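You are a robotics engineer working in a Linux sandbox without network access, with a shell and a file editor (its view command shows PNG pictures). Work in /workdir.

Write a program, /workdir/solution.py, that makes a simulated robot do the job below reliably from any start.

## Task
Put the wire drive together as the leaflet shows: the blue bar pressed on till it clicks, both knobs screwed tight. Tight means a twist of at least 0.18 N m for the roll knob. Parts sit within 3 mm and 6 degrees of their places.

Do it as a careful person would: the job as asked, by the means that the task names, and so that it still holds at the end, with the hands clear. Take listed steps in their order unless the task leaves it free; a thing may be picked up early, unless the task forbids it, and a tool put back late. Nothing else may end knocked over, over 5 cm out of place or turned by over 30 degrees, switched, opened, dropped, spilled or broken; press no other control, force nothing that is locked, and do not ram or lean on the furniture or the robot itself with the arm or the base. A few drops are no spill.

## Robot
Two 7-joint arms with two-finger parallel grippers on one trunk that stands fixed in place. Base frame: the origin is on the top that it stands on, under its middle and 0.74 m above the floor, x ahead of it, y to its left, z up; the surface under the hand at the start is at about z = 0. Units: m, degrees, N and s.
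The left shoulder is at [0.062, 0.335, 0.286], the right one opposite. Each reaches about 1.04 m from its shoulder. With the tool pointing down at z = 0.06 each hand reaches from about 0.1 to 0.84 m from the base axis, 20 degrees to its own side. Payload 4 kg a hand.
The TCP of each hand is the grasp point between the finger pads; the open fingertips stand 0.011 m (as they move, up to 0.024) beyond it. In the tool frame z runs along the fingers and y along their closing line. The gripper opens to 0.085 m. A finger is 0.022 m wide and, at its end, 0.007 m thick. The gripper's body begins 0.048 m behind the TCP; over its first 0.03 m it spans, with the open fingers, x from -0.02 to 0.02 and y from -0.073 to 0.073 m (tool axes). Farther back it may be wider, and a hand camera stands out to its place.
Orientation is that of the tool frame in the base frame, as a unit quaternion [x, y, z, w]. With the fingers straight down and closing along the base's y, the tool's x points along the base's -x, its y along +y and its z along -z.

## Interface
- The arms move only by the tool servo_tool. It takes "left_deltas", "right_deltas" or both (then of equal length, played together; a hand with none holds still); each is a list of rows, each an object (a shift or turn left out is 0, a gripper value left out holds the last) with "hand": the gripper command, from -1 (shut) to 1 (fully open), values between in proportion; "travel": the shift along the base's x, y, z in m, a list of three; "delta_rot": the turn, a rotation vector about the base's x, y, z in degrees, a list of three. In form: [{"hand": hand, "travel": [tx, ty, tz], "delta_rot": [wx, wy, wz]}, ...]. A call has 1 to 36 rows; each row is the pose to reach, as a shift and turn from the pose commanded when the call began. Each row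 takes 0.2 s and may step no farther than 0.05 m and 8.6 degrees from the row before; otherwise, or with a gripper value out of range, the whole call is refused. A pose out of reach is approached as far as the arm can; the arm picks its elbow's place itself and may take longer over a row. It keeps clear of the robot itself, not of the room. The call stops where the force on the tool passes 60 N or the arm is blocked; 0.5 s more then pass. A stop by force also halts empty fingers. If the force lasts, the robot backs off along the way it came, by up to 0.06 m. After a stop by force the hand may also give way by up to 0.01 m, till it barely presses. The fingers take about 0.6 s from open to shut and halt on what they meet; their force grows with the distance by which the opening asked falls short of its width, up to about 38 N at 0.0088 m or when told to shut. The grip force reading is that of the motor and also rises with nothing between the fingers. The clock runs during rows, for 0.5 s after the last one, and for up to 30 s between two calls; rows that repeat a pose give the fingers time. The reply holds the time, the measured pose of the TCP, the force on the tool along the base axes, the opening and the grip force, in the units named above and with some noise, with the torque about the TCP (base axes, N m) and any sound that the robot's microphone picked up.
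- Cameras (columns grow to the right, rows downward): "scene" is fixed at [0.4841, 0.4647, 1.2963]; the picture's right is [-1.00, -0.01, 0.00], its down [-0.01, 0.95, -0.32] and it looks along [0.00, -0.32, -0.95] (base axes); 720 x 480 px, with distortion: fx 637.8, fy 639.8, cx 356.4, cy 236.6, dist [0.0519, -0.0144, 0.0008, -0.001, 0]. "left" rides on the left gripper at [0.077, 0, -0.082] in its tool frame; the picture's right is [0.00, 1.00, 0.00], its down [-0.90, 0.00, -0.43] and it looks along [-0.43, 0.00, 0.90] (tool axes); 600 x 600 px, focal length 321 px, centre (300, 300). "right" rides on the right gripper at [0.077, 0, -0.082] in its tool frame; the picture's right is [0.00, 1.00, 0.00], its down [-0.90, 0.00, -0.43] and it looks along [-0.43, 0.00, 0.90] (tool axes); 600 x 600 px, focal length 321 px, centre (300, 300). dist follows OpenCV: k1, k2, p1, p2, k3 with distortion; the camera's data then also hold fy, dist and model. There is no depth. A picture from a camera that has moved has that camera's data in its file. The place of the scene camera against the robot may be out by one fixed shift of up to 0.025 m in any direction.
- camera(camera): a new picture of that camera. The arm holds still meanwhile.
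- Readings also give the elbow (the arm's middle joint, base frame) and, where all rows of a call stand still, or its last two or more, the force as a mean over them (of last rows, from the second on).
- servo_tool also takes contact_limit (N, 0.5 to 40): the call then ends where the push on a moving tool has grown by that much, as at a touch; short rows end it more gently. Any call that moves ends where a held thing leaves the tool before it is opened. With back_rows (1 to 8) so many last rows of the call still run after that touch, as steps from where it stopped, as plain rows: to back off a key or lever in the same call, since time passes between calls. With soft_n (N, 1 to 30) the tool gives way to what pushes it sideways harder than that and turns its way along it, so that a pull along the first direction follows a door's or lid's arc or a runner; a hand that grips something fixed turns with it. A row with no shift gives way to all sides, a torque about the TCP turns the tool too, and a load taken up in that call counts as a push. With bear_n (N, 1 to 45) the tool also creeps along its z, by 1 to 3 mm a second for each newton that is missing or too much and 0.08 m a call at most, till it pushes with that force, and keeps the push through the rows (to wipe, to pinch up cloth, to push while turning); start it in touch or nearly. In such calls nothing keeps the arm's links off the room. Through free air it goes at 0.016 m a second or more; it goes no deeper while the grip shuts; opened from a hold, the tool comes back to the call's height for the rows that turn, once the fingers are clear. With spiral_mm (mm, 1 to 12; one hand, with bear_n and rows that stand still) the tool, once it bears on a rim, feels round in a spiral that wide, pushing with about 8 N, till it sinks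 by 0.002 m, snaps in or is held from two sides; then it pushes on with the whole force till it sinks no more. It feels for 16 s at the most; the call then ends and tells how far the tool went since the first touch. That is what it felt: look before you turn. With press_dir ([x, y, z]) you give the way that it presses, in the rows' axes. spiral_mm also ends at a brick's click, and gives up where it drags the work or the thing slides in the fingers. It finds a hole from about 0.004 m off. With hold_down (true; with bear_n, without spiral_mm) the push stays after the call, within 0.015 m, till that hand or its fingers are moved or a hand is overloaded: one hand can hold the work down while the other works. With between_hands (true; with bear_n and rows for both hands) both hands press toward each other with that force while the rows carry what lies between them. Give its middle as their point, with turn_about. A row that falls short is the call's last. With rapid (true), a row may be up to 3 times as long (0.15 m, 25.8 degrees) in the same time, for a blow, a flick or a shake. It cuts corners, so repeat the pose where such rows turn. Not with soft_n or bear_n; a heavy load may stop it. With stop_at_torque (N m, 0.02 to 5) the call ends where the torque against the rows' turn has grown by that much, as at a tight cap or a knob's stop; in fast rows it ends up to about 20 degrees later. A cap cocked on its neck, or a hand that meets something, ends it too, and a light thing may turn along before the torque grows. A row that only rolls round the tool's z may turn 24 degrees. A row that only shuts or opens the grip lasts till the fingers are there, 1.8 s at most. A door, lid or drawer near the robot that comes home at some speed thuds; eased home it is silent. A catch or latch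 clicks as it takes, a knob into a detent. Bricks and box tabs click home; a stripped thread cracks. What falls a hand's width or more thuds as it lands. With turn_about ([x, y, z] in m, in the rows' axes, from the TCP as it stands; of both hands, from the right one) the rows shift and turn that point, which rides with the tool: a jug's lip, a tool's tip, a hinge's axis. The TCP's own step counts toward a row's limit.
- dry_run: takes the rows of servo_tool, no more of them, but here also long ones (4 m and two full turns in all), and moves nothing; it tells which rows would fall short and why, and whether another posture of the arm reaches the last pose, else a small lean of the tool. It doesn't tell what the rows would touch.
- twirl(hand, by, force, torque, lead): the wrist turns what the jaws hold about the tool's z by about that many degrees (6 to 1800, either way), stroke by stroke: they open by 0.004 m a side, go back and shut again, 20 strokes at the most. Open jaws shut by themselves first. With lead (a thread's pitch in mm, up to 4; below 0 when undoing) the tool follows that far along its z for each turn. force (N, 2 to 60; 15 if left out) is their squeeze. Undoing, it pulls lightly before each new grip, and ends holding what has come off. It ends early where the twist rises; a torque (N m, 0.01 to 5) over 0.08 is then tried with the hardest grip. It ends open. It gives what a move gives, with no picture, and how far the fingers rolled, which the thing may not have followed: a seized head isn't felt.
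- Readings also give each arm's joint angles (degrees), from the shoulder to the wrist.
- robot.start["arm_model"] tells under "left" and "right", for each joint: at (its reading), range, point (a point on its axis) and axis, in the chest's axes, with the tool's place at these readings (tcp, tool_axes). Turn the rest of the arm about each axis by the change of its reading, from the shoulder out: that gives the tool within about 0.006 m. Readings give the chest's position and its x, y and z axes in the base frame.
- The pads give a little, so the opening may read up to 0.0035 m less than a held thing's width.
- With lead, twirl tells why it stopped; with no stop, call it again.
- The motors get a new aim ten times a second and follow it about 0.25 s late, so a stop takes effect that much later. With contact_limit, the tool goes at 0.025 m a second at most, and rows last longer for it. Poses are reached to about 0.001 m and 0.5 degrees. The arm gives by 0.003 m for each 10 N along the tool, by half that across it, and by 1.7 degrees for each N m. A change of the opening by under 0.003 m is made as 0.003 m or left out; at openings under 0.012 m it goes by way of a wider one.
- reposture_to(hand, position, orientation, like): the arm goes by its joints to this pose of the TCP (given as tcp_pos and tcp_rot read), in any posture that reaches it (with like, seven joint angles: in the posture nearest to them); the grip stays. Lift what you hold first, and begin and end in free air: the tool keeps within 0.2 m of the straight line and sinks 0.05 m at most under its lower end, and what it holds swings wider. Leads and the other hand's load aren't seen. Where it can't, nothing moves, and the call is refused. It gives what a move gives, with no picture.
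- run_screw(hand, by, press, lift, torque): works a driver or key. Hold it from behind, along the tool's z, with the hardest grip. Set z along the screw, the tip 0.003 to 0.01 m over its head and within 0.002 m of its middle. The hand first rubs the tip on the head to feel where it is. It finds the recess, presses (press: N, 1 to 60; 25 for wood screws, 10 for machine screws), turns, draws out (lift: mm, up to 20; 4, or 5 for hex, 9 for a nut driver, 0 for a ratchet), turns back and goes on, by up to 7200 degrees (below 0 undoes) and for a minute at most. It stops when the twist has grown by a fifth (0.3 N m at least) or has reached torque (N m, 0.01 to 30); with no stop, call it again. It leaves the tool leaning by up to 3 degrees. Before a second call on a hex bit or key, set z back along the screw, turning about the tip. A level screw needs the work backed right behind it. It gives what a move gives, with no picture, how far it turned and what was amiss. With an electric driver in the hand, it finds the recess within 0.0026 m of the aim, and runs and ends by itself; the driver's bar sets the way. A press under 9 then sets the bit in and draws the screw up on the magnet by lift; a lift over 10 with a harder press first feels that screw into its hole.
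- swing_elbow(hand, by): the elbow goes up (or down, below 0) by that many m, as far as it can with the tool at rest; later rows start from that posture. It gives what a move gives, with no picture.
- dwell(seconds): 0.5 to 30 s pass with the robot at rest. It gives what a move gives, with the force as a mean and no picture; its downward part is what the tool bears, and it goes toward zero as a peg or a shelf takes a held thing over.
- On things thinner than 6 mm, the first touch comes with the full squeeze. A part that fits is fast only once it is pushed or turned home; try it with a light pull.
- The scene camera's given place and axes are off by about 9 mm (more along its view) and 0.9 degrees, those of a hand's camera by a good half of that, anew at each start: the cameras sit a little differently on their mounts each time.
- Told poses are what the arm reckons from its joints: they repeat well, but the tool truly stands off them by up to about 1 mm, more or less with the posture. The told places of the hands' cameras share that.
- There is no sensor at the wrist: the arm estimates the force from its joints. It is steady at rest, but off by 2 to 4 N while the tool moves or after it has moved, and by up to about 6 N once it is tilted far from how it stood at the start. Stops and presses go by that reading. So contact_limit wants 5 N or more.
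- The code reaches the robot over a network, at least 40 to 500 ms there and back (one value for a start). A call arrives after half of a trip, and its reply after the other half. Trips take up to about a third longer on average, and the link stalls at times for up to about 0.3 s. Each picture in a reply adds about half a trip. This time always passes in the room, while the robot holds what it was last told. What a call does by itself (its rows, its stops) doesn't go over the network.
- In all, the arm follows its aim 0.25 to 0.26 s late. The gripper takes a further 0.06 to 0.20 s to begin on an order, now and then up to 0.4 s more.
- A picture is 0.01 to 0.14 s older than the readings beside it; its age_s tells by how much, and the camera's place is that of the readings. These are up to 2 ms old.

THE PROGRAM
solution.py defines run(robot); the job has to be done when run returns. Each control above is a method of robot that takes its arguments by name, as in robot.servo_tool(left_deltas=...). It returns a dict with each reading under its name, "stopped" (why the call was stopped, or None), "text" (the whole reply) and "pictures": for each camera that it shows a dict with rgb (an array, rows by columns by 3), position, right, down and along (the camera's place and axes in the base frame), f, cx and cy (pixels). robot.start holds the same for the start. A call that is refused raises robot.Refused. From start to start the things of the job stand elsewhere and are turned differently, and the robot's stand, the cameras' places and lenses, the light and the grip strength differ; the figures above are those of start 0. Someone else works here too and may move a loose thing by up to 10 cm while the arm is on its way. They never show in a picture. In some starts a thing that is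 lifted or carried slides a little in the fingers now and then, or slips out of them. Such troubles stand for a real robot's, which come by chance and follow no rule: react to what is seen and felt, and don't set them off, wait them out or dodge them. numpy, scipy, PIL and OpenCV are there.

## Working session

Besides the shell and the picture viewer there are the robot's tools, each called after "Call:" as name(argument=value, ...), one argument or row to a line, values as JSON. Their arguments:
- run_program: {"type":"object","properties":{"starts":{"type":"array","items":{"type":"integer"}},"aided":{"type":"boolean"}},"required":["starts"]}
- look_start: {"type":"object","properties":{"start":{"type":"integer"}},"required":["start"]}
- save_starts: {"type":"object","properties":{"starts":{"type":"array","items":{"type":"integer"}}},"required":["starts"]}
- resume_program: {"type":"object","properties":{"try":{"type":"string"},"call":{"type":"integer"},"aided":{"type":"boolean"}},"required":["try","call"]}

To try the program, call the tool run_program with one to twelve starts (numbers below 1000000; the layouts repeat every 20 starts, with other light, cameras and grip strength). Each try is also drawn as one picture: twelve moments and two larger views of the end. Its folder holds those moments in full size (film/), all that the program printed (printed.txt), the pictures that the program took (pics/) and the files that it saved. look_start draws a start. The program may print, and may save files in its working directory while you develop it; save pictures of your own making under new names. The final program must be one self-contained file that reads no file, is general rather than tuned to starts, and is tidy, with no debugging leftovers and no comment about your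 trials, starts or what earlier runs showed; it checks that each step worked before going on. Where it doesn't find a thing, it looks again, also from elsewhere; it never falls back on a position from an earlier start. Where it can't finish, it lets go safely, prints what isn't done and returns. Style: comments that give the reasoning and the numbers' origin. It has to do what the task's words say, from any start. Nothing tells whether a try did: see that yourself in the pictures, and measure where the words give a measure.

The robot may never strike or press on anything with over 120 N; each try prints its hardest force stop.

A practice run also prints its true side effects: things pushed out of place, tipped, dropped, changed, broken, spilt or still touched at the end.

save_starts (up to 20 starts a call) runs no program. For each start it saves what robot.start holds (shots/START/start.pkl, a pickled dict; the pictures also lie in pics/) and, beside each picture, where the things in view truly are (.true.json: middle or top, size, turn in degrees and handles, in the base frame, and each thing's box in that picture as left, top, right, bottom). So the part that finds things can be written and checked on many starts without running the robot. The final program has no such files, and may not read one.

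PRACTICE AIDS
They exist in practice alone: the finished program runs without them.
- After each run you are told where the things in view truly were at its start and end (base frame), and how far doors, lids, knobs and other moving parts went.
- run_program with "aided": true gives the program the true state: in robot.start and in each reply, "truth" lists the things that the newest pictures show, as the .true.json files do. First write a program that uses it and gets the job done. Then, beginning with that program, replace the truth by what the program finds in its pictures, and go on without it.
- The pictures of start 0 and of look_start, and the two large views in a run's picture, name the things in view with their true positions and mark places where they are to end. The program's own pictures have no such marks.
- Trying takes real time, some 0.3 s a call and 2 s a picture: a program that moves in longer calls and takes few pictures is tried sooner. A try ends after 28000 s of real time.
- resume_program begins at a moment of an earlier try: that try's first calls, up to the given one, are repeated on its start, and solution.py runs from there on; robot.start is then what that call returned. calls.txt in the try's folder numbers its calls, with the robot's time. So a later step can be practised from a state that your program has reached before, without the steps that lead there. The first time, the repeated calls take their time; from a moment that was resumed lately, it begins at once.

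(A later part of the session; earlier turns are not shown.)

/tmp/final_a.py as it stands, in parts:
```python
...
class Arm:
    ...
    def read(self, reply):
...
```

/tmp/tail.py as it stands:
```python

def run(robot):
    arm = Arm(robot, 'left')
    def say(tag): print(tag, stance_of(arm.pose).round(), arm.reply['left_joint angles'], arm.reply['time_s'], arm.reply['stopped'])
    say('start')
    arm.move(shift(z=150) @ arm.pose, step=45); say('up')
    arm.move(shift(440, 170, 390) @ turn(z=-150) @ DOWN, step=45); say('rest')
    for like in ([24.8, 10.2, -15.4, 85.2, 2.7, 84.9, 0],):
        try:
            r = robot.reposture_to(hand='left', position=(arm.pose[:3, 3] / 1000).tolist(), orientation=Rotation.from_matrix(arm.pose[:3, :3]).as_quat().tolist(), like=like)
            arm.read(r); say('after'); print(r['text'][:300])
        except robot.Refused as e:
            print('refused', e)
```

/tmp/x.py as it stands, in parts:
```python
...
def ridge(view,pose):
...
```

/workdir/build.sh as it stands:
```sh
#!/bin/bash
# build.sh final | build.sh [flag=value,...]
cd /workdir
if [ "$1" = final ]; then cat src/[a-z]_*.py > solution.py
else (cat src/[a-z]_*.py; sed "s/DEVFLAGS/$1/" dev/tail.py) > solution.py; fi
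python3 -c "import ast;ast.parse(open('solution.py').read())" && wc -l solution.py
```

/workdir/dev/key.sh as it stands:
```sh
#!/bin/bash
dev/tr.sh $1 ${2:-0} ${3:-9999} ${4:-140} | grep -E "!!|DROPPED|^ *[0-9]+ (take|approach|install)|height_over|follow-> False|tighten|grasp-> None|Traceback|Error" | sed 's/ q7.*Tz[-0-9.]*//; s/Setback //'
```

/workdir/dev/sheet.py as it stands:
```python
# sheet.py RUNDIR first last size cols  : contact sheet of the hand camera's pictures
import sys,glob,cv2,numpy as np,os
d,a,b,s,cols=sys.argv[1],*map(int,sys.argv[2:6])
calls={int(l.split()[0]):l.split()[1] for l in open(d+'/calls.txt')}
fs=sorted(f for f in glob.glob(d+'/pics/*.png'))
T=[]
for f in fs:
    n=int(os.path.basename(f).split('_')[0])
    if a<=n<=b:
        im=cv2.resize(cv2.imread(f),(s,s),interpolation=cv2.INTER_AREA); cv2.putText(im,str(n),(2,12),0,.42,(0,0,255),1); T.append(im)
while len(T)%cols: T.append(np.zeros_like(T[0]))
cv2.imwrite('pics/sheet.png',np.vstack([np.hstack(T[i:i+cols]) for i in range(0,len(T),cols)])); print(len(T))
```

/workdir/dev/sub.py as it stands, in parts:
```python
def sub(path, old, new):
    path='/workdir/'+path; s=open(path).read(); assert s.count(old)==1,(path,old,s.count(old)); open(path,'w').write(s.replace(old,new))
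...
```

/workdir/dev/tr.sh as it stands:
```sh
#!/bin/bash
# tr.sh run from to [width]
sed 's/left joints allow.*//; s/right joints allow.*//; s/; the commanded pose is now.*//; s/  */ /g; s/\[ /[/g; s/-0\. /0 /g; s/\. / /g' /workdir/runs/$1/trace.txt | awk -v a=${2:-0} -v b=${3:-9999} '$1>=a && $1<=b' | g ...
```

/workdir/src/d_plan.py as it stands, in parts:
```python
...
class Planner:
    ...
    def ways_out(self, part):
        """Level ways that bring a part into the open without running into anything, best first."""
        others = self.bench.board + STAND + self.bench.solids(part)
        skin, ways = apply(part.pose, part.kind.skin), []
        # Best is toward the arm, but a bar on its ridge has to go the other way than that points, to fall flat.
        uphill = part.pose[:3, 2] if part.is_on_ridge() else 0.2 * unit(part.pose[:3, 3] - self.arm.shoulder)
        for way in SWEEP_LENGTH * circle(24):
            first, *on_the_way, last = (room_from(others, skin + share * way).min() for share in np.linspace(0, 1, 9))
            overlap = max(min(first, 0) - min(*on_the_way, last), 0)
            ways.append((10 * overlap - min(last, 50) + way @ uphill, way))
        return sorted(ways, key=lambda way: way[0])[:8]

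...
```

Call:
resume_program(
  try="034_start703",
  call=431,
)

```text
start 703: the program ran to its end; ended at 956 s after 88 calls; force stops 0; side effects: none; picture: runs/036_start703/film.png
truly, at the start (base frame, m): drive roll middle [0.769, -0.016, 0.006], turned -126.0 degrees; pressure roll middle [0.388, -0.121, 0.006], turned -38.0 degrees; drive roll middle [0.418, -0.057, 0.006], turned -139.0 degrees; pressure roll middle [0.665, -0.004, 0.006], turned -24.0 degrees; wire guide middle [0.618, 0.169, 0.013], turned 60.0 degrees; roll knob middle [0.708, 0.087, 0.016], turned 16.0 degrees; roll knob middle [0.54, -0.109, 0.016], turned 33.0 degrees; keeper bar middle [0.268, 0.137, 0.008], turned -10.0 degrees; leaflet middle [0.536, -0.309, 0.133], turned 172.0 degrees
truly, at the end (base frame, m): drive roll middle [0.496, 0.019, 0.067], turned 89.0 degrees; pressure roll middle [0.496, -0.016, 0.067], turned 173.0 degrees; drive roll middle [0.564, 0.019, 0.067], turned -90.0 degrees; pressure roll middle [0.564, -0.016, 0.067], turned -166.0 degrees; wire guide middle [0.53, 0.0, 0.071], turned -1.0 degrees; roll knob middle [0.708, 0.087, 0.016], turned 16.0 degrees; roll knob middle [0.54, -0.109, 0.016], turned 33.0 degrees; keeper bar middle [0.53, -0.016, 0.082], turned 0.0 degrees; leaflet middle [0.536, -0.309, 0.133], turned 172.0 degrees
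88 calls, 197 s; []
```

```bash
cd /workdir && dev/tr.sh 036_start703 0 25 150 | grep -v "follow->" | head -22
```

```text
 1 update-> [<keeper bar T[404.8 88.9 9.2 -32.5 -27.4 -139.8] d1.1>] 
 1 install keeper bar P[528.8 -14.6 81.8 0 0 0.1] 
 1 find keeper bar P[528.8 -14.6 81.8 0 0 0.1] 
 1 -> <keeper bar T[404.8 88.9 9.2 -32.5 -27.4 -139.8] d1.1> 
 1 approach <keeper bar T[404.8 88.9 9.2 -32.5 -27.4 -139.8] d1.1> 
 1 grasp-> None  
 1 look_at <keeper bar T[404.8 88.9 9.2 -32.5 -27.4 -139.8] d1.1> 90 
 5 update-> [<keeper bar T[404.7 89 9.2 -32.5 -27.4 -139.8] d1.5>] 
 5 -> [<keeper bar T[404.7 89 9.2 -32.5 -27.4 -139.8] d1.5>] 
 5 grasp-> None  
 5 -> [<keeper bar T[404.7 89 9.2 -32.5 -27.4 -139.8] d1.5>, None] 
 5 sweep <keeper bar T[404.7 89 9.2 -32.5 -27.4 -139.8] d1.5> 
 12 look_at <keeper bar T[369.4 124.4 9.2 -32.5 -27.4 -139.8] d0.0> 120 
 16 update-> [<keeper bar P[377.1 118.4 7.9 86 31.4 31.4] d1.3>] 
 16 -> [<keeper bar P[377.1 118.4 7.9 86 31.4 31.4] d1.3>] 
 16 search_housing keeper bar 
 16 find keeper bar P[528.8 -14.6 81.8 0 0 0.1] 
 16 -> <keeper bar P[377.1 118.4 7.9 86 31.4 31.4] d1.3> 
 16 approach <keeper bar P[377.1 118.4 7.9 86 31.4 31.4] d1.3> 
 16 grasp-> G(T[370.1 112.4 27.7 29 -34.4 40.2] w16+10 stage)  
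 16 look_at <keeper bar P[377.1 118.4 7.9 86 31.4 31.4] d1.3> 90 
 19 update-> [<keeper bar P[376.7 118.5 8 86 31.5 31.5] d1.4>] 
```

```bash
cd /workdir && ./build.sh "noscrew=1,drop='wdpkr',where=(0.03,0.97)"
```

```text
2244 solution.py
```

Call:
run_program(
  starts=[802,807,811,813,815,816,818,819],
)

```text
start 802: the program ran to its end; ended at 1591 s after 746 calls; force stops 0; side effects: none; picture: runs/037_start802/film.png
truly, at the start (base frame, m): drive roll middle [0.453, 0.261, 0.006], turned 3.0 degrees; pressure roll middle [0.387, 0.21, 0.006], turned 148.0 degrees; drive roll middle [0.283, 0.066, 0.006], turned 130.0 degrees; pressure roll middle [0.508, -0.076, 0.006], turned 44.0 degrees; wire guide middle [0.671, -0.016, 0.013], turned -108.0 degrees; roll knob middle [0.614, 0.039, 0.016], turned 156.0 degrees; roll knob middle [0.387, -0.105, 0.016], turned -101.0 degrees; keeper bar middle [0.175, -0.089, 0.008], turned -80.0 degrees; leaflet middle [0.454, -0.271, 0.133], turned -178.0 degrees
truly, at the end (base frame, m): drive roll middle [0.514, 0.069, 0.067], turned 1.0 degrees; pressure roll middle [0.446, 0.035, 0.067], turned 155.0 degrees; drive roll middle [0.446, 0.069, 0.067], turned 90.0 degrees; pressure roll middle [0.514, 0.034, 0.067], turned 3.0 degrees; wire guide middle [0.48, 0.05, 0.071], turned -179.0 degrees; roll knob middle [0.514, 0.069, 0.095], turned 26.0 degrees; roll knob middle [0.446, 0.069, 0.095], turned 83.0 degrees; keeper bar middle [0.48, 0.034, 0.082], turned 0.0 degrees; leaflet middle [0.454, -0.271, 0.133], turned -178.0 degrees
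746 calls, 2126 s; ['the wire guide slipped out', 'the drive roll slipped out', 'the pressure roll slipped out', 'the keeper bar slipped out', 'the roll knob slipped out', 'the fingers missed the roll knob']

start 807: the program ran to its end; ended at 1331 s after 628 calls; force stops 0; side effects: none; picture: runs/037_start807/film.png
truly, at the start (base frame, m): drive roll middle [0.445, 0.105, 0.006], turned 55.0 degrees; pressure roll middle [0.529, 0.114, 0.006], turned -16.0 degrees; drive roll middle [0.184, -0.058, 0.006], turned -158.0 degrees; pressure roll middle [0.651, -0.04, 0.006], turned 95.0 degrees; wire guide middle [0.637, 0.092, 0.013], turned 39.0 degrees; roll knob middle [0.654, -0.101, 0.016], turned -28.0 degrees; roll knob middle [0.219, 0.012, 0.016], turned -71.0 degrees; keeper bar middle [0.342, -0.05, 0.008], turned -42.0 degrees; leaflet middle [0.57, -0.302, 0.133], turned -173.0 degrees
truly, at the end (base frame, m): drive roll middle [0.564, 0.019, 0.067], turned 89.0 degrees; pressure roll middle [0.564, -0.016, 0.067], turned -82.0 degrees; drive roll middle [0.496, 0.019, 0.067], turned 90.0 degrees; pressure roll middle [0.496, -0.016, 0.067], turned -1.0 degrees; wire guide middle [0.53, 0.0, 0.071], turned 1.0 degrees; roll knob middle [0.564, 0.019, 0.095], turned -159.0 degrees; roll knob middle [0.496, 0.019, 0.095], turned 45.0 degrees; keeper bar middle [0.53, -0.016, 0.082], turned 0.0 degrees; leaflet middle [0.57, -0.302, 0.133], turned -173.0 degrees
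628 calls, 1794 s; ['the wire guide slipped out', 'the drive roll slipped out', 'the pressure roll slipped out', 'the keeper bar slipped out', 'the roll knob slipped out']

start 811: the program ran to its end; ended at 2972 s after 1038 calls; force stops 0; side effects: none; picture: runs/037_start811/film.png
truly, at the start (base frame, m): drive roll middle [0.753, -0.03, 0.006], turned 176.0 degrees; pressure roll middle [0.831, 0.088, 0.006], turned -23.0 degrees; drive roll middle [0.222, 0.08, 0.006], turned 57.0 degrees; pressure roll middle [0.56, -0.086, 0.006], turned -92.0 degrees; wire guide middle [0.635, 0.075, 0.013], turned 5.0 degrees; roll knob middle [0.682, -0.109, 0.016], turned 33.0 degrees; roll knob middle [0.578, 0.086, 0.016], turned -135.0 degrees; keeper bar middle [0.412, 0.164, 0.008], turned 144.0 degrees; leaflet middle [0.547, -0.29, 0.133], turned 167.0 degrees
truly, at the end (base frame, m): drive roll middle [0.564, 0.019, 0.067], turned 180.0 degrees; pressure roll middle [0.496, -0.016, 0.067], turned 136.0 degrees; drive roll middle [0.496, 0.019, 0.067], turned -90.0 degrees; pressure roll middle [0.564, -0.016, 0.067], turned -7.0 degrees; wire guide middle [0.53, 0.0, 0.071], turned 180.0 degrees; roll knob middle [0.496, 0.019, 0.095], turned -5.0 degrees; roll knob middle [0.564, 0.019, 0.095], turned -40.0 degrees; keeper bar middle [0.53, -0.016, 0.082], turned 0.0 degrees; leaflet middle [0.547, -0.29, 0.133], turned 167.0 degrees
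1038 calls, 4476 s; ['the wire guide slipped out', 'the drive roll slipped out', 'the pressure roll slipped out', 'the keeper bar slipped out', 'the roll knob slipped out']

start 813: the program ran to its end; ended at 1079 s after 596 calls; force stops 0; side effects: none; picture: runs/037_start813/film.png
truly, at the start (base frame, m): drive roll middle [0.731, 0.129, 0.006], turned 50.0 degrees; pressure roll middle [0.589, 0.107, 0.006], turned -5.0 degrees; drive roll middle [0.342, -0.028, 0.006], turned -5.0 degrees; pressure roll middle [0.306, -0.15, 0.006], turned 103.0 degrees; wire guide middle [0.744, 0.019, 0.013], turned 43.0 degrees; roll knob middle [0.688, 0.22, 0.016], turned -134.0 degrees; roll knob middle [0.516, 0.255, 0.016], turned 158.0 degrees; keeper bar middle [0.26, 0.014, 0.008], turned -20.0 degrees; leaflet middle [0.612, -0.246, 0.133], turned -171.0 degrees
truly, at the end (base frame, m): drive roll middle [0.614, 0.019, 0.067], turned -90.0 degrees; pressure roll middle [0.614, -0.015, 0.067], turned -169.0 degrees; drive roll middle [0.546, 0.019, 0.067], turned -180.0 degrees; pressure roll middle [0.546, -0.016, 0.067], turned 2.0 degrees; wire guide middle [0.58, 0.0, 0.071], turned 0.0 degrees; roll knob middle [0.614, 0.019, 0.095], turned 93.0 degrees; roll knob middle [0.546, 0.019, 0.095], turned 159.0 degrees; keeper bar middle [0.58, -0.016, 0.082], turned 0.0 degrees; leaflet middle [0.612, -0.246, 0.133], turned -171.0 degrees
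596 calls, 1448 s; ['the wire guide slipped out', 'the drive roll slipped out', 'the pressure roll slipped out', 'the keeper bar slipped out', 'the roll knob slipped out']

start 815: the program ran to its end; ended at 1777 s after 811 calls; force stops 0; side effects: wd press0 on the floor; picture: runs/037_start815/film.png
truly, at the start (base frame, m): drive roll middle [0.742, 0.103, 0.006], turned -121.0 degrees; pressure roll middle [0.702, -0.006, 0.006], turned 110.0 degrees; drive roll middle [0.547, 0.114, 0.006], turned -115.0 degrees; pressure roll middle [0.309, -0.027, 0.006], turned -14.0 degrees; wire guide middle [0.689, -0.061, 0.013], turned 150.0 degrees; roll knob middle [0.739, -0.109, 0.016], turned -44.0 degrees; roll knob middle [0.539, -0.099, 0.016], turned -76.0 degrees; keeper bar middle [0.348, -0.09, 0.008], turned 9.0 degrees; leaflet middle [0.563, -0.274, 0.133], turned -176.0 degrees
truly, at the end (base frame, m): drive roll middle [0.496, 0.019, 0.067], turned -180.0 degrees; drive roll middle [0.564, 0.019, 0.067], turned 90.0 degrees; pressure roll middle [0.564, -0.016, 0.067], turned 40.0 degrees; wire guide middle [0.53, 0.0, 0.071], turned 1.0 degrees; roll knob middle [0.739, -0.109, 0.016], turned -44.0 degrees; roll knob middle [0.539, -0.099, 0.016], turned -76.0 degrees; keeper bar middle [0.348, -0.09, 0.008], turned 9.0 degrees; leaflet middle [0.563, -0.274, 0.133], turned -176.0 degrees
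Stopped: no pressure roll was found. Not done: pressure roll, keeper bar, roll knob
811 calls, 2291 s; ['the wire guide slipped out', 'the drive roll slipped out', 'the pressure roll slipped out', 'no pressure roll was found', 'Unfinished no pressure roll was found']

start 816: the program ran to its end; ended at 1908 s after 804 calls; force stops 0; side effects: none; picture: runs/037_start816/film.png
truly, at the start (base frame, m): drive roll middle [0.688, 0.099, 0.006], turned 111.0 degrees; pressure roll middle [0.813, -0.088, 0.006], turned 42.0 degrees; drive roll middle [0.451, 0.123, 0.006], turned -166.0 degrees; pressure roll middle [0.563, 0.168, 0.006], turned -51.0 degrees; wire guide middle [0.602, -0.073, 0.013], turned -142.0 degrees; roll knob middle [0.744, 0.047, 0.016], turned 106.0 degrees; roll knob middle [0.274, -0.084, 0.016], turned -55.0 degrees; keeper bar middle [0.271, 0.047, 0.008], turned -27.0 degrees; leaflet middle [0.528, -0.251, 0.133], turned 173.0 degrees
truly, at the end (base frame, m): drive roll middle [0.496, 0.019, 0.067], turned -90.0 degrees; pressure roll middle [0.496, -0.016, 0.067], turned 41.0 degrees; drive roll middle [0.564, 0.019, 0.067], turned 90.0 degrees; pressure roll middle [0.564, -0.016, 0.067], turned 156.0 degrees; wire guide middle [0.53, 0.0, 0.071], turned 0.0 degrees; roll knob middle [0.564, 0.019, 0.095], turned 57.0 degrees; roll knob middle [0.496, 0.019, 0.095], turned -177.0 degrees; keeper bar middle [0.53, -0.016, 0.082], turned 180.0 degrees; leaflet middle [0.528, -0.251, 0.133], turned 173.0 degrees
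804 calls, 2315 s; ['the wire guide slipped out', 'the drive roll slipped out', 'the pressure roll slipped out', 'the keeper bar slipped out', 'the roll knob slipped out']

start 818: the program ran to its end; ended at 1230 s after 618 calls; force stops 0; side effects: none; picture: runs/037_start818/film.png
truly, at the start (base frame, m): drive roll middle [0.764, 0.092, 0.006], turned -134.0 degrees; pressure roll middle [0.759, 0.15, 0.006], turned -88.0 degrees; drive roll middle [0.555, 0.16, 0.006], turned -131.0 degrees; pressure roll middle [0.315, -0.09, 0.006], turned 174.0 degrees; wire guide middle [0.679, -0.063, 0.013], turned 99.0 degrees; roll knob middle [0.72, 0.034, 0.016], turned 105.0 degrees; roll knob middle [0.476, 0.22, 0.016], turned -131.0 degrees; keeper bar middle [0.269, 0.01, 0.008], turned 172.0 degrees; leaflet middle [0.463, -0.267, 0.133], turned 174.0 degrees
truly, at the end (base frame, m): drive roll middle [0.496, 0.069, 0.067], turned 0.0 degrees; pressure roll middle [0.564, 0.034, 0.067], turned 168.0 degrees; drive roll middle [0.564, 0.069, 0.067], turned 180.0 degrees; pressure roll middle [0.496, 0.034, 0.067], turned 8.0 degrees; wire guide middle [0.53, 0.05, 0.071], turned 0.0 degrees; roll knob middle [0.564, 0.069, 0.095], turned -74.0 degrees; roll knob middle [0.496, 0.069, 0.095], turned -166.0 degrees; keeper bar middle [0.53, 0.034, 0.082], turned 180.0 degrees; leaflet middle [0.463, -0.267, 0.133], turned 174.0 degrees
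618 calls, 1776 s; ['the wire guide slipped out', 'the drive roll slipped out', 'the pressure roll slipped out', 'the keeper bar slipped out', 'the roll knob slipped out', 'the fingers missed the roll knob']

start 819: the program ran to its end; ended at 1276 s after 584 calls; force stops 0; side effects: none; picture: runs/037_start819/film.png
truly, at the start (base frame, m): drive roll middle [0.757, -0.002, 0.006], turned 173.0 degrees; pressure roll middle [0.634, 0.201, 0.006], turned 94.0 degrees; drive roll middle [0.381, 0.095, 0.006], turned 106.0 degrees; pressure roll middle [0.349, -0.001, 0.006], turned -16.0 degrees; wire guide middle [0.67, 0.037, 0.013], turned 159.0 degrees; roll knob middle [0.642, 0.133, 0.016], turned 7.0 degrees; roll knob middle [0.2, -0.095, 0.016], turned 6.0 degrees; keeper bar middle [0.605, -0.046, 0.008], turned 3.0 degrees; leaflet middle [0.526, -0.222, 0.133], turned -172.0 degrees
truly, at the end (base frame, m): drive roll middle [0.496, 0.069, 0.067], turned 1.0 degrees; pressure roll middle [0.564, 0.034, 0.067], turned 45.0 degrees; drive roll middle [0.564, 0.069, 0.067], turned 89.0 degrees; pressure roll middle [0.496, 0.034, 0.067], turned -156.0 degrees; wire guide middle [0.53, 0.05, 0.071], turned 0.0 degrees; roll knob middle [0.564, 0.069, 0.095], turned -161.0 degrees; roll knob middle [0.496, 0.069, 0.095], turned 21.0 degrees; keeper bar middle [0.53, 0.035, 0.082], turned 0.0 degrees; leaflet middle [0.526, -0.222, 0.133], turned -172.0 degrees
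584 calls, 1638 s; ['the wire guide slipped out', 'the drive roll slipped out', 'the pressure roll slipped out', 'the keeper bar slipped out', 'the roll knob slipped out']
```

```bash
cd /workdir && dev/tr.sh 037_start815 0 9999 170 | grep -n -E "DROPPED|!!|heard|install|sweep|take " | sed 's/ q7.*Tz[-0-9.]*//' | cut -c1-190 | tail -22; echo; dev/tr.sh 037_start811 0 9999 170 | grep -E "DROPPED|!!|heard|install|sweep |search_|cpu\)" | sed 's/ q7.*Tz[-0-9.]*//' | cut -c1-130 | awk '{c[$2]++; if ($2!="update->" && $2!="->" && $2!="grasp->") print}' | head -90
```

```text
209:191 take <drive roll P[548 193.8 6 0 0 -19.2] d1.5> G(T[546.7 190 27.1 0 0 -109.2] w36+10 direct) 
227:211 install drive roll P[495.4 18.6 67 0 0 0.5] 
236:215 take <drive roll P[741.4 103.1 6 0 0 -30.9] d1.4> G(T[733.5 104.6 26.6 0 0 169.1] w36+10 stage) 
253:227 take <drive roll P[550.2 149.6 6 0 0 -40.6] d1.5> G(T[547.1 152.2 27.1 0 0 139.4] w36+10 direct) 
258:233 DROPPED T[518 223.9 99.3 -0.1 0.1 121.1]
259:233 !! Setback the drive roll slipped out
271:246 install wire guide P[529.6 -0.2 71 0 0 0.5] -0.01 
280:250 take <drive roll P[529.8 218.8 6 0 0 -7 ] d1.4> G(T[530.3 222.8 27.1 0 0 83 ] w36+10 direct) 
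298:270 install pressure roll P[563.7 -15.4 67 0 0 0.5] 
310:277 take <pressure roll P[701.8 -5.9 6 0 0 -11.1] d1.5> G(T[699.2 -8 29 9.4 -11.7 -141.1] w30+10 stage) 
327:289 take <pressure roll P[549.5 150.1 6 0 0 -7.3] d1.4> G(T[553.7 152.8 27.5 0 0 -147.3] w30+10 direct) 
332:295 DROPPED T[562.2 6.3 118.8 -0.2 0 110.8]
333:295 !! Setback the pressure roll slipped out
335:296 follow-> True t605 T[561.6 6.9 168.6 -0.2 0 110.8] heard: thud, thud 
364:341 install wire guide P[529.6 -0.2 71 0 0 0.5] 0.17 
373:345 take <pressure roll P[307.7 -27.1 6 0 0 6.4] d1.4> G(T[303.7 -30 27.5 0 0 36.4] w30+10 direct) 
391:365 install pressure roll P[495.7 -16 67 0 0 0.5] 
567:498 !! Setback no pressure roll was found
596:536 install wire guide P[529.6 -0.2 71 0 0 0.5] 0.22 
768:646 !! Setback no pressure roll was found
797:684 install wire guide P[529.6 -0.2 71 0 0 0.5] 0.13 
995:809 !! Unfinished no pressure roll was found

 19 find_housing-> [P[528 -4 0 0 0 0.], P[399 -70 0 0 0 110.], P[321 -139 0 0 0 80.]] (5s cpu)
 51 install wire guide P[530 0 71 0 0 0.1] 
 64 DROPPED T[543.3 22.8 120.9 0.1 0.1 -179.3]
 64 !! Setback the wire guide slipped out
 75 search_housing wire guide 
101 perched_part-> <wire guide P[560.3 68 13.1 -1.1 -0.3 117.1] d3.8>  (16s cpu)
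101 sweep <wire guide P[560.3 68 13.1 -1.1 -0.3 117.1] d3.8> 
111 search_housing wire guide 
114 sweep <wire guide P[546.4 61.8 5.8 -55 -88 88 ] d1.5> 
124 search_housing wire guide 
149 !! Setback the wire guide slipped out
153 search_housing wire guide 
178 !! Setback the wire guide slipped out
182 search_housing wire guide 
212 install drive roll P[564 19.2 67 0 0 0.1] 
234 DROPPED T[563.2 34.4 117.3 -0.1 0.1 96.8]
234 !! Setback the drive roll slipped out
245 search_housing drive roll 
271 perched_part-> <drive roll P[545.3 93.5 18.2 115.3 19.4 -114.2] d3.8>  (7s cpu)
293 install wire guide P[530 0 71 0 0 0.1] 0.06 
304 !! Setback the drive roll slipped out
308 search_housing drive roll 
317 install wire guide P[530 0 71 0 0 0.1] 0.15 
341 install drive roll P[496 19 67 0 0 0.1] 
351 DROPPED T[460.8 83.7 111 0.4 -0.2 139.7]
351 !! Setback the drive roll slipped out
355 search_housing drive roll 
364 install wire guide P[530 0 71 0 0 0.1] 0.10 
388 install pressure roll P[564 -15.4 67 0 0 0.1] 
398 DROPPED T[563.7 -32 120.4 -0.5 -0.2 96.5]
398 !! Setback the pressure roll slipped out
409 search_housing pressure roll 
435 perched_part-> <pressure roll P[562.9 -62.9 5.9 0.8 0.9 -40 ] d3.8>  (26s cpu)
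457 install wire guide P[530 0 71 0 0 0.1] -0.06 
481 install pressure roll P[496 -15.6 67 0 0 0.1] 
503 DROPPED T[606.3 50.3 133.3 0.1 0 130.5]
503 !! Setback the pressure roll slipped out
507 search_housing pressure roll 
516 install wire guide P[530 0 71 0 0 0.1] 0.59 
540 install keeper bar P[530 -15.5 81.8 0 0 0.1] 
549 install wire guide P[530 0 71 0 0 0.1] 0.04 
559 DROPPED T[437 104.8 132 -0.2 0.2 158.1]
559 !! Setback the keeper bar slipped out
563 search_housing keeper bar 
572 install wire guide P[530 0 71 0 0 0.1] 0.34 
645 bear-> None t1298 T[529.6 -15.4 113.6 0 -0.3 -0.2] heard: snap 
656 install roll knob P[564 19.2 88.5 0 0 0.1] 
666 DROPPED T[586 128 102.2 0.3 -0.2 -145.3]
666 !! Setback the roll knob slipped out
670 search_housing roll knob 
694 install roll knob P[496 19 88.5 0 0 0.1] 
703 !! Setback the roll knob slipped out
707 search_housing roll knob 
747 DROPPED T[513.3 85.8 119.7 -0.1 -0.4 -150.1]
747 !! Setback the roll knob slipped out
751 search_housing roll knob 
853 search_housing roll knob 
886 !! Setback the roll knob slipped out
890 search_housing roll knob 
971 !! Setback the roll knob slipped out
975 search_housing roll knob 
1036 install wire guide P[530 0 71 0 0 0.1] 0.23 
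```

```bash
cd /workdir && python3 - <<'E'
exec(open('dev/sub.py').read())
sub('src/d_plan.py','''        # Best is toward the arm, but a bar on its ridge has to go the other way than that points, to fall flat.
''','''        # Best is toward the arm, but a bar that rests on its ridge falls flat if it goes away from the ridge.
''')
E
./build.sh final && awk 'length>120{print FILENAME": "FNR": "length}' solution.py; diff /tmp/final_a.py solution.py; cp solution.py /tmp/final_b.py
```

```text
2082 solution.py
356a357,359
>     def is_on_ridge(self):
>         return self.kind is BAR and not self.is_perched and -0.9 < self.pose[2, 2] < -0.5
> 
1217,1220c1220
<             if twin is None:
<                 if body.sum() > 20 and tints.table[body].mean() > 0.7:
<                     self.loose.remove(old)
<             elif twin.trust > 0.7 * old.trust:
---
>             if twin or body.sum() > 20 and tints.table[body].mean() > 0.7:
1222,1223c1222,1223
<             else:
<                 seen.remove(twin)
---
>             if twin and twin.trust <= 0.7 * old.trust:  # it is still there, and the better reading stands
>                 seen[seen.index(twin)] = old
1456a1457,1458
>         # Best is toward the arm, but a bar that rests on its ridge falls flat if it goes away from the ridge.
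>         uphill = part.pose[:3, 2] if part.is_on_ridge() else 0.2 * unit(part.pose[:3, 3] - self.arm.shoulder)
1460c1462
<             ways.append((10 * overlap - min(last, 50) + 0.2 * way @ unit(part.pose[:3, 3] - self.arm.shoulder), way))
---
>             ways.append((10 * overlap - min(last, 50) + way @ uphill, way))
1467,1468c1469,1471
<         # What stands tall or on a round side would shoot out from under the fingertips.
<         is_steady = np.ptp(skin[:, 2]) < 20
---
>         # What stands tall or on a round side would shoot out from under the fingertips. A bar on its
>         # ridge only tips over if it is dragged by its top; pushed from behind, it slides as it is.
>         top_cost = -30 if part.is_on_ridge() else 15 if np.ptp(skin[:, 2]) < 20 else 60
1474,1475c1477
<             touches += [(cost + (15 if is_steady else 60), point + 0.2 * (top.mean(0) - point), way, True)
<                         for point in leading]
---
>             touches += [(cost + top_cost, point + 0.2 * (top.mean(0) - point), way, True) for point in leading]
1691c1693,1696
<         return [self.arm.look()] if any(self.travel(tool) for tool in itertools.islice(tools, 6)) else []
---
>         if not any(self.travel(tool) for tool in itertools.islice(tools, 6)):
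>             return []
>         self.arm.grip(FULLY_OPEN)  # shut fingers would hide what the hand points at
>         return [self.arm.look()]
1708d1712
<         self.arm.grip(FULLY_OPEN)
1714d1717
<         self.arm.grip(FULLY_OPEN)
1738c1741
<         if part in self.bench.loose:
---
>         if part in self.bench.loose and part not in seen:
```

Call:
run_program(
  starts=[902,903,904,905,907,909,911,913,915,916,918,919],
)

```text
start 902: the program ran to its end; ended at 904 s after 349 calls; force stops 0; side effects: none; picture: runs/038_start902/film.png
truly, at the start (base frame, m): drive roll middle [0.453, 0.261, 0.006], turned 3.0 degrees; pressure roll middle [0.387, 0.21, 0.006], turned 148.0 degrees; drive roll middle [0.283, 0.066, 0.006], turned 130.0 degrees; pressure roll middle [0.508, -0.076, 0.006], turned 44.0 degrees; wire guide middle [0.671, -0.016, 0.013], turned -108.0 degrees; roll knob middle [0.614, 0.039, 0.016], turned 156.0 degrees; roll knob middle [0.387, -0.105, 0.016], turned -101.0 degrees; keeper bar middle [0.175, -0.089, 0.008], turned -80.0 degrees; leaflet middle [0.454, -0.271, 0.133], turned -178.0 degrees
truly, at the end (base frame, m): drive roll middle [0.514, 0.069, 0.067], turned -2.0 degrees; pressure roll middle [0.446, 0.034, 0.067], turned -12.0 degrees; drive roll middle [0.446, 0.069, 0.067], turned -2.0 degrees; pressure roll middle [0.514, 0.034, 0.067], turned -77.0 degrees; wire guide middle [0.48, 0.05, 0.071], turned 0.0 degrees; roll knob middle [0.514, 0.069, 0.088], turned 99.0 degrees; roll knob middle [0.446, 0.069, 0.088], turned 123.0 degrees; keeper bar middle [0.48, 0.034, 0.082], turned 0.0 degrees; leaflet middle [0.454, -0.271, 0.133], turned -178.0 degrees

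start 903: the program ran to its end; ended at 1196 s after 436 calls; force stops 0; side effects: none; picture: runs/038_start903/film.png
truly, at the start (base frame, m): drive roll middle [0.769, -0.016, 0.006], turned -126.0 degrees; pressure roll middle [0.388, -0.121, 0.006], turned -38.0 degrees; drive roll middle [0.418, -0.057, 0.006], turned -139.0 degrees; pressure roll middle [0.665, -0.004, 0.006], turned -24.0 degrees; wire guide middle [0.618, 0.169, 0.013], turned 60.0 degrees; roll knob middle [0.708, 0.087, 0.016], turned 16.0 degrees; roll knob middle [0.54, -0.109, 0.016], turned 33.0 degrees; keeper bar middle [0.268, 0.137, 0.008], turned -10.0 degrees; leaflet middle [0.536, -0.309, 0.133], turned 172.0 degrees
truly, at the end (base frame, m): drive roll middle [0.496, 0.019, 0.067], turned 89.0 degrees; pressure roll middle [0.496, -0.016, 0.067], turned -161.0 degrees; drive roll middle [0.564, 0.019, 0.067], turned 88.0 degrees; pressure roll middle [0.564, -0.015, 0.067], turned -163.0 degrees; wire guide middle [0.53, 0.0, 0.071], turned 0.0 degrees; roll knob middle [0.496, 0.019, 0.088], turned -123.0 degrees; roll knob middle [0.564, 0.019, 0.088], turned -140.0 degrees; keeper bar middle [0.53, -0.016, 0.082], turned 0.0 degrees; leaflet middle [0.536, -0.309, 0.133], turned 172.0 degrees

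start 904: the program ran to its end; ended at 995 s after 368 calls; force stops 0; side effects: none; picture: runs/038_start904/film.png
truly, at the start (base frame, m): drive roll middle [0.239, 0.116, 0.006], turned -47.0 degrees; pressure roll middle [0.38, -0.053, 0.006], turned -76.0 degrees; drive roll middle [0.492, -0.076, 0.006], turned -14.0 degrees; pressure roll middle [0.153, -0.104, 0.006], turned -166.0 degrees; wire guide middle [0.316, 0.049, 0.013], turned -52.0 degrees; roll knob middle [0.071, 0.095, 0.016], turned 103.0 degrees; roll knob middle [0.358, -0.152, 0.016], turned 146.0 degrees; keeper bar middle [0.382, -0.333, 0.008], turned -2.0 degrees; leaflet middle [0.491, 0.166, 0.133], turned -46.0 degrees
truly, at the end (base frame, m): drive roll middle [0.224, -0.039, 0.067], turned -136.0 degrees; pressure roll middle [0.297, -0.062, 0.067], turned -28.0 degrees; drive roll middle [0.272, -0.087, 0.067], turned 44.0 degrees; pressure roll middle [0.249, -0.015, 0.067], turned 121.0 degrees; wire guide middle [0.262, -0.049, 0.071], turned -45.0 degrees; roll knob middle [0.272, -0.087, 0.088], turned -111.0 degrees; roll knob middle [0.224, -0.039, 0.088], turned -4.0 degrees; keeper bar middle [0.273, -0.039, 0.082], turned 135.0 degrees; leaflet middle [0.491, 0.166, 0.133], turned -46.0 degrees

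start 905: the program ran to its end; ended at 110 s after 76 calls; force stops 0; side effects: none; picture: runs/038_start905/film.png
truly, at the start (base frame, m): drive roll middle [0.234, 0.148, 0.006], turned 132.0 degrees; pressure roll middle [0.082, 0.028, 0.006], turned -144.0 degrees; drive roll middle [0.416, -0.18, 0.006], turned 154.0 degrees; pressure roll middle [0.185, -0.099, 0.006], turned -76.0 degrees; wire guide middle [0.319, 0.063, 0.013], turned 173.0 degrees; roll knob middle [0.151, -0.144, 0.016], turned -150.0 degrees; roll knob middle [0.396, -0.098, 0.016], turned -38.0 degrees; keeper bar middle [0.289, -0.314, 0.008], turned -92.0 degrees; leaflet middle [0.492, 0.155, 0.133], turned -47.0 degrees
truly, at the end (base frame, m): drive roll middle [0.234, 0.148, 0.006], turned 132.0 degrees; pressure roll middle [0.082, 0.028, 0.006], turned -144.0 degrees; drive roll middle [0.416, -0.18, 0.006], turned 154.0 degrees; pressure roll middle [0.185, -0.099, 0.006], turned -76.0 degrees; wire guide middle [0.319, 0.063, 0.013], turned 173.0 degrees; roll knob middle [0.151, -0.144, 0.016], turned -150.0 degrees; roll knob middle [0.396, -0.098, 0.016], turned -38.0 degrees; keeper bar middle [0.289, -0.314, 0.008], turned -92.0 degrees; leaflet middle [0.492, 0.155, 0.133], turned -47.0 degrees
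Stopped: the housing was not found. Not done: wire guide, drive roll, pressure roll, keeper bar, roll knob

start 907: the program ran to its end; ended at 1089 s after 472 calls; force stops 0; side effects: none; picture: runs/038_start907/film.png
truly, at the start (base frame, m): drive roll middle [0.445, 0.105, 0.006], turned 55.0 degrees; pressure roll middle [0.529, 0.114, 0.006], turned -16.0 degrees; drive roll middle [0.184, -0.058, 0.006], turned -158.0 degrees; pressure roll middle [0.651, -0.04, 0.006], turned 95.0 degrees; wire guide middle [0.637, 0.092, 0.013], turned 39.0 degrees; roll knob middle [0.654, -0.101, 0.016], turned -28.0 degrees; roll knob middle [0.219, 0.012, 0.016], turned -71.0 degrees; keeper bar middle [0.342, -0.05, 0.008], turned -42.0 degrees; leaflet middle [0.57, -0.302, 0.133], turned -173.0 degrees
truly, at the end (base frame, m): drive roll middle [0.564, 0.019, 0.067], turned -2.0 degrees; pressure roll middle [0.496, -0.016, 0.067], turned 134.0 degrees; drive roll middle [0.496, 0.019, 0.067], turned 89.0 degrees; pressure roll middle [0.564, -0.016, 0.067], turned -16.0 degrees; wire guide middle [0.53, 0.0, 0.071], turned 0.0 degrees; roll knob middle [0.564, 0.019, 0.088], turned -66.0 degrees; roll knob middle [0.496, 0.019, 0.088], turned -135.0 degrees; keeper bar middle [0.53, -0.016, 0.082], turned 0.0 degrees; leaflet middle [0.57, -0.302, 0.133], turned -173.0 degrees

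start 909: the program ran to its end; ended at 943 s after 366 calls; force stops 0; side effects: none; picture: runs/038_start909/film.png
truly, at the start (base frame, m): drive roll middle [0.693, 0.01, 0.006], turned 75.0 degrees; pressure roll middle [0.572, -0.1, 0.006], turned 59.0 degrees; drive roll middle [0.372, 0.192, 0.006], turned -68.0 degrees; pressure roll middle [0.429, -0.136, 0.006], turned -72.0 degrees; wire guide middle [0.562, -0.158, 0.013], turned 127.0 degrees; roll knob middle [0.876, -0.02, 0.016], turned 102.0 degrees; roll knob middle [0.328, 0.032, 0.016], turned -150.0 degrees; keeper bar middle [0.206, -0.007, 0.008], turned -24.0 degrees; leaflet middle [0.446, -0.308, 0.133], turned 173.0 degrees
truly, at the end (base frame, m): drive roll middle [0.564, 0.019, 0.067], turned -1.0 degrees; pressure roll middle [0.564, -0.016, 0.067], turned -84.0 degrees; drive roll middle [0.496, 0.019, 0.067], turned 178.0 degrees; pressure roll middle [0.496, -0.016, 0.067], turned 165.0 degrees; wire guide middle [0.53, 0.0, 0.071], turned 179.0 degrees; roll knob middle [0.496, 0.019, 0.088], turned -45.0 degrees; roll knob middle [0.564, 0.019, 0.088], turned 33.0 degrees; keeper bar middle [0.53, -0.016, 0.082], turned 0.0 degrees; leaflet middle [0.446, -0.308, 0.133], turned 173.0 degrees

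start 911: the program ran to its end; ended at 1037 s after 394 calls; force stops 0; side effects: none; picture: runs/038_start911/film.png
truly, at the start (base frame, m): drive roll middle [0.753, -0.03, 0.006], turned 176.0 degrees; pressure roll middle [0.831, 0.088, 0.006], turned -23.0 degrees; drive roll middle [0.222, 0.08, 0.006], turned 57.0 degrees; pressure roll middle [0.56, -0.086, 0.006], turned -92.0 degrees; wire guide middle [0.635, 0.075, 0.013], turned 5.0 degrees; roll knob middle [0.682, -0.109, 0.016], turned 33.0 degrees; roll knob middle [0.578, 0.086, 0.016], turned -135.0 degrees; keeper bar middle [0.412, 0.164, 0.008], turned 144.0 degrees; leaflet middle [0.547, -0.29, 0.133], turned 167.0 degrees
truly, at the end (base frame, m): drive roll middle [0.564, 0.019, 0.067], turned 179.0 degrees; pressure roll middle [0.564, -0.015, 0.067], turned -94.0 degrees; drive roll middle [0.496, 0.019, 0.067], turned -91.0 degrees; pressure roll middle [0.496, -0.016, 0.067], turned -135.0 degrees; wire guide middle [0.53, 0.0, 0.071], turned 1.0 degrees; roll knob middle [0.496, 0.019, 0.088], turned -114.0 degrees; roll knob middle [0.564, 0.019, 0.088], turned 20.0 degrees; keeper bar middle [0.53, -0.016, 0.082], turned 180.0 degrees; leaflet middle [0.547, -0.29, 0.133], turned 167.0 degrees

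start 913: the program ran to its end; ended at 978 s after 347 calls; force stops 0; side effects: none; picture: runs/038_start913/film.png
truly, at the start (base frame, m): drive roll middle [0.731, 0.129, 0.006], turned 50.0 degrees; pressure roll middle [0.589, 0.107, 0.006], turned -5.0 degrees; drive roll middle [0.342, -0.028, 0.006], turned -5.0 degrees; pressure roll middle [0.306, -0.15, 0.006], turned 103.0 degrees; wire guide middle [0.744, 0.019, 0.013], turned 43.0 degrees; roll knob middle [0.688, 0.22, 0.016], turned -134.0 degrees; roll knob middle [0.516, 0.255, 0.016], turned 158.0 degrees; keeper bar middle [0.26, 0.014, 0.008], turned -20.0 degrees; leaflet middle [0.612, -0.246, 0.133], turned -171.0 degrees
truly, at the end (base frame, m): drive roll middle [0.614, 0.019, 0.067], turned 89.0 degrees; pressure roll middle [0.614, -0.016, 0.067], turned -154.0 degrees; drive roll middle [0.546, 0.019, 0.067], turned -92.0 degrees; pressure roll middle [0.546, -0.016, 0.067], turned -6.0 degrees; wire guide middle [0.58, 0.0, 0.071], turned 0.0 degrees; roll knob middle [0.614, 0.019, 0.088], turned 167.0 degrees; roll knob middle [0.546, 0.019, 0.088], turned -61.0 degrees; keeper bar middle [0.58, -0.016, 0.082], turned 0.0 degrees; leaflet middle [0.612, -0.246, 0.133], turned -171.0 degrees

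start 915: the program ran to its end; ended at 979 s after 388 calls; force stops 0; side effects: none; picture: runs/038_start915/film.png
truly, at the start (base frame, m): drive roll middle [0.742, 0.103, 0.006], turned -121.0 degrees; pressure roll middle [0.702, -0.006, 0.006], turned 110.0 degrees; drive roll middle [0.547, 0.114, 0.006], turned -115.0 degrees; pressure roll middle [0.309, -0.027, 0.006], turned -14.0 degrees; wire guide middle [0.689, -0.061, 0.013], turned 150.0 degrees; roll knob middle [0.739, -0.109, 0.016], turned -44.0 degrees; roll knob middle [0.539, -0.099, 0.016], turned -76.0 degrees; keeper bar middle [0.348, -0.09, 0.008], turned 9.0 degrees; leaflet middle [0.563, -0.274, 0.133], turned -176.0 degrees
truly, at the end (base frame, m): drive roll middle [0.496, 0.019, 0.067], turned 179.0 degrees; pressure roll middle [0.564, -0.016, 0.067], turned -30.0 degrees; drive roll middle [0.564, 0.019, 0.067], turned -91.0 degrees; pressure roll middle [0.496, -0.016, 0.067], turned -136.0 degrees; wire guide middle [0.53, 0.0, 0.071], turned -179.0 degrees; roll knob middle [0.496, 0.019, 0.088], turned -40.0 degrees; roll knob middle [0.564, 0.019, 0.088], turned 137.0 degrees; keeper bar middle [0.53, -0.016, 0.082], turned 180.0 degrees; leaflet middle [0.563, -0.274, 0.133], turned -176.0 degrees

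start 916: the program ran to its end; ended at 1168 s after 442 calls; force stops 0; side effects: none; picture: runs/038_start916/film.png
truly, at the start (base frame, m): drive roll middle [0.688, 0.099, 0.006], turned 111.0 degrees; pressure roll middle [0.813, -0.088, 0.006], turned 42.0 degrees; drive roll middle [0.451, 0.123, 0.006], turned -166.0 degrees; pressure roll middle [0.563, 0.168, 0.006], turned -51.0 degrees; wire guide middle [0.602, -0.073, 0.013], turned -142.0 degrees; roll knob middle [0.744, 0.047, 0.016], turned 106.0 degrees; roll knob middle [0.274, -0.084, 0.016], turned -55.0 degrees; keeper bar middle [0.271, 0.047, 0.008], turned -27.0 degrees; leaflet middle [0.528, -0.251, 0.133], turned 173.0 degrees
truly, at the end (base frame, m): drive roll middle [0.564, 0.019, 0.067], turned 88.0 degrees; pressure roll middle [0.496, -0.016, 0.067], turned -43.0 degrees; drive roll middle [0.496, 0.019, 0.067], turned 178.0 degrees; pressure roll middle [0.564, -0.015, 0.067], turned 149.0 degrees; wire guide middle [0.53, 0.0, 0.071], turned -179.0 degrees; roll knob middle [0.564, 0.019, 0.088], turned 67.0 degrees; roll knob middle [0.496, 0.019, 0.088], turned -80.0 degrees; keeper bar middle [0.53, -0.016, 0.082], turned 0.0 degrees; leaflet middle [0.528, -0.251, 0.133], turned 173.0 degrees

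start 918: the program ran to its end; ended at 992 s after 378 calls; force stops 0; side effects: none; picture: runs/038_start918/film.png
truly, at the start (base frame, m): drive roll middle [0.764, 0.092, 0.006], turned -134.0 degrees; pressure roll middle [0.759, 0.15, 0.006], turned -88.0 degrees; drive roll middle [0.555, 0.16, 0.006], turned -131.0 degrees; pressure roll middle [0.315, -0.09, 0.006], turned 174.0 degrees; wire guide middle [0.679, -0.062, 0.013], turned 99.0 degrees; roll knob middle [0.72, 0.034, 0.016], turned 105.0 degrees; roll knob middle [0.476, 0.22, 0.016], turned -131.0 degrees; keeper bar middle [0.269, 0.01, 0.008], turned 172.0 degrees; leaflet middle [0.463, -0.267, 0.133], turned 174.0 degrees
truly, at the end (base frame, m): drive roll middle [0.496, 0.069, 0.067], turned 89.0 degrees; pressure roll middle [0.564, 0.035, 0.067], turned 118.0 degrees; drive roll middle [0.564, 0.069, 0.067], turned 88.0 degrees; pressure roll middle [0.496, 0.034, 0.067], turned 51.0 degrees; wire guide middle [0.53, 0.05, 0.071], turned -180.0 degrees; roll knob middle [0.564, 0.069, 0.088], turned 57.0 degrees; roll knob middle [0.496, 0.069, 0.088], turned 160.0 degrees; keeper bar middle [0.53, 0.035, 0.082], turned -180.0 degrees; leaflet middle [0.463, -0.267, 0.133], turned 174.0 degrees

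start 919: the program ran to its end; ended at 925 s after 345 calls; force stops 0; side effects: none; picture: runs/038_start919/film.png
truly, at the start (base frame, m): drive roll middle [0.757, -0.002, 0.006], turned 173.0 degrees; pressure roll middle [0.634, 0.201, 0.006], turned 94.0 degrees; drive roll middle [0.381, 0.095, 0.006], turned 106.0 degrees; pressure roll middle [0.349, -0.001, 0.006], turned -16.0 degrees; wire guide middle [0.67, 0.037, 0.013], turned 159.0 degrees; roll knob middle [0.642, 0.133, 0.016], turned 7.0 degrees; roll knob middle [0.2, -0.095, 0.016], turned 6.0 degrees; keeper bar middle [0.605, -0.046, 0.008], turned 3.0 degrees; leaflet middle [0.526, -0.222, 0.133], turned -172.0 degrees
truly, at the end (base frame, m): drive roll middle [0.496, 0.069, 0.067], turned 88.0 degrees; pressure roll middle [0.564, 0.034, 0.067], turned -66.0 degrees; drive roll middle [0.564, 0.069, 0.067], turned -1.0 degrees; pressure roll middle [0.496, 0.034, 0.067], turned -147.0 degrees; wire guide middle [0.53, 0.05, 0.071], turned -180.0 degrees; roll knob middle [0.564, 0.069, 0.088], turned -50.0 degrees; roll knob middle [0.496, 0.069, 0.088], turned -20.0 degrees; keeper bar middle [0.53, 0.035, 0.082], turned 0.0 degrees; leaflet middle [0.526, -0.222, 0.133], turned -172.0 degrees
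```

```bash
cd /workdir && ls runs/038_start905/pics/*.png | xargs -n1 basename | tr '\n' ' '; python3 dev/sheet.py runs/038_start905 1 999 300 6
```

```text
000_left.png 000_right.png 000_scene.png 010_left.png 012_left.png 015_left.png 017_right.png 019_right.png 022_right.png 027_right.png 030_right.png 034_right.png 038_right.png 041_right.png 045_right.png 048_right.png 052_right.png 055_right.png 059_right.png 064_right.png 068_right.png 071_right.png 075_right.png 078_right.png 081_right.png 085_right.png 088_right.png 24
```

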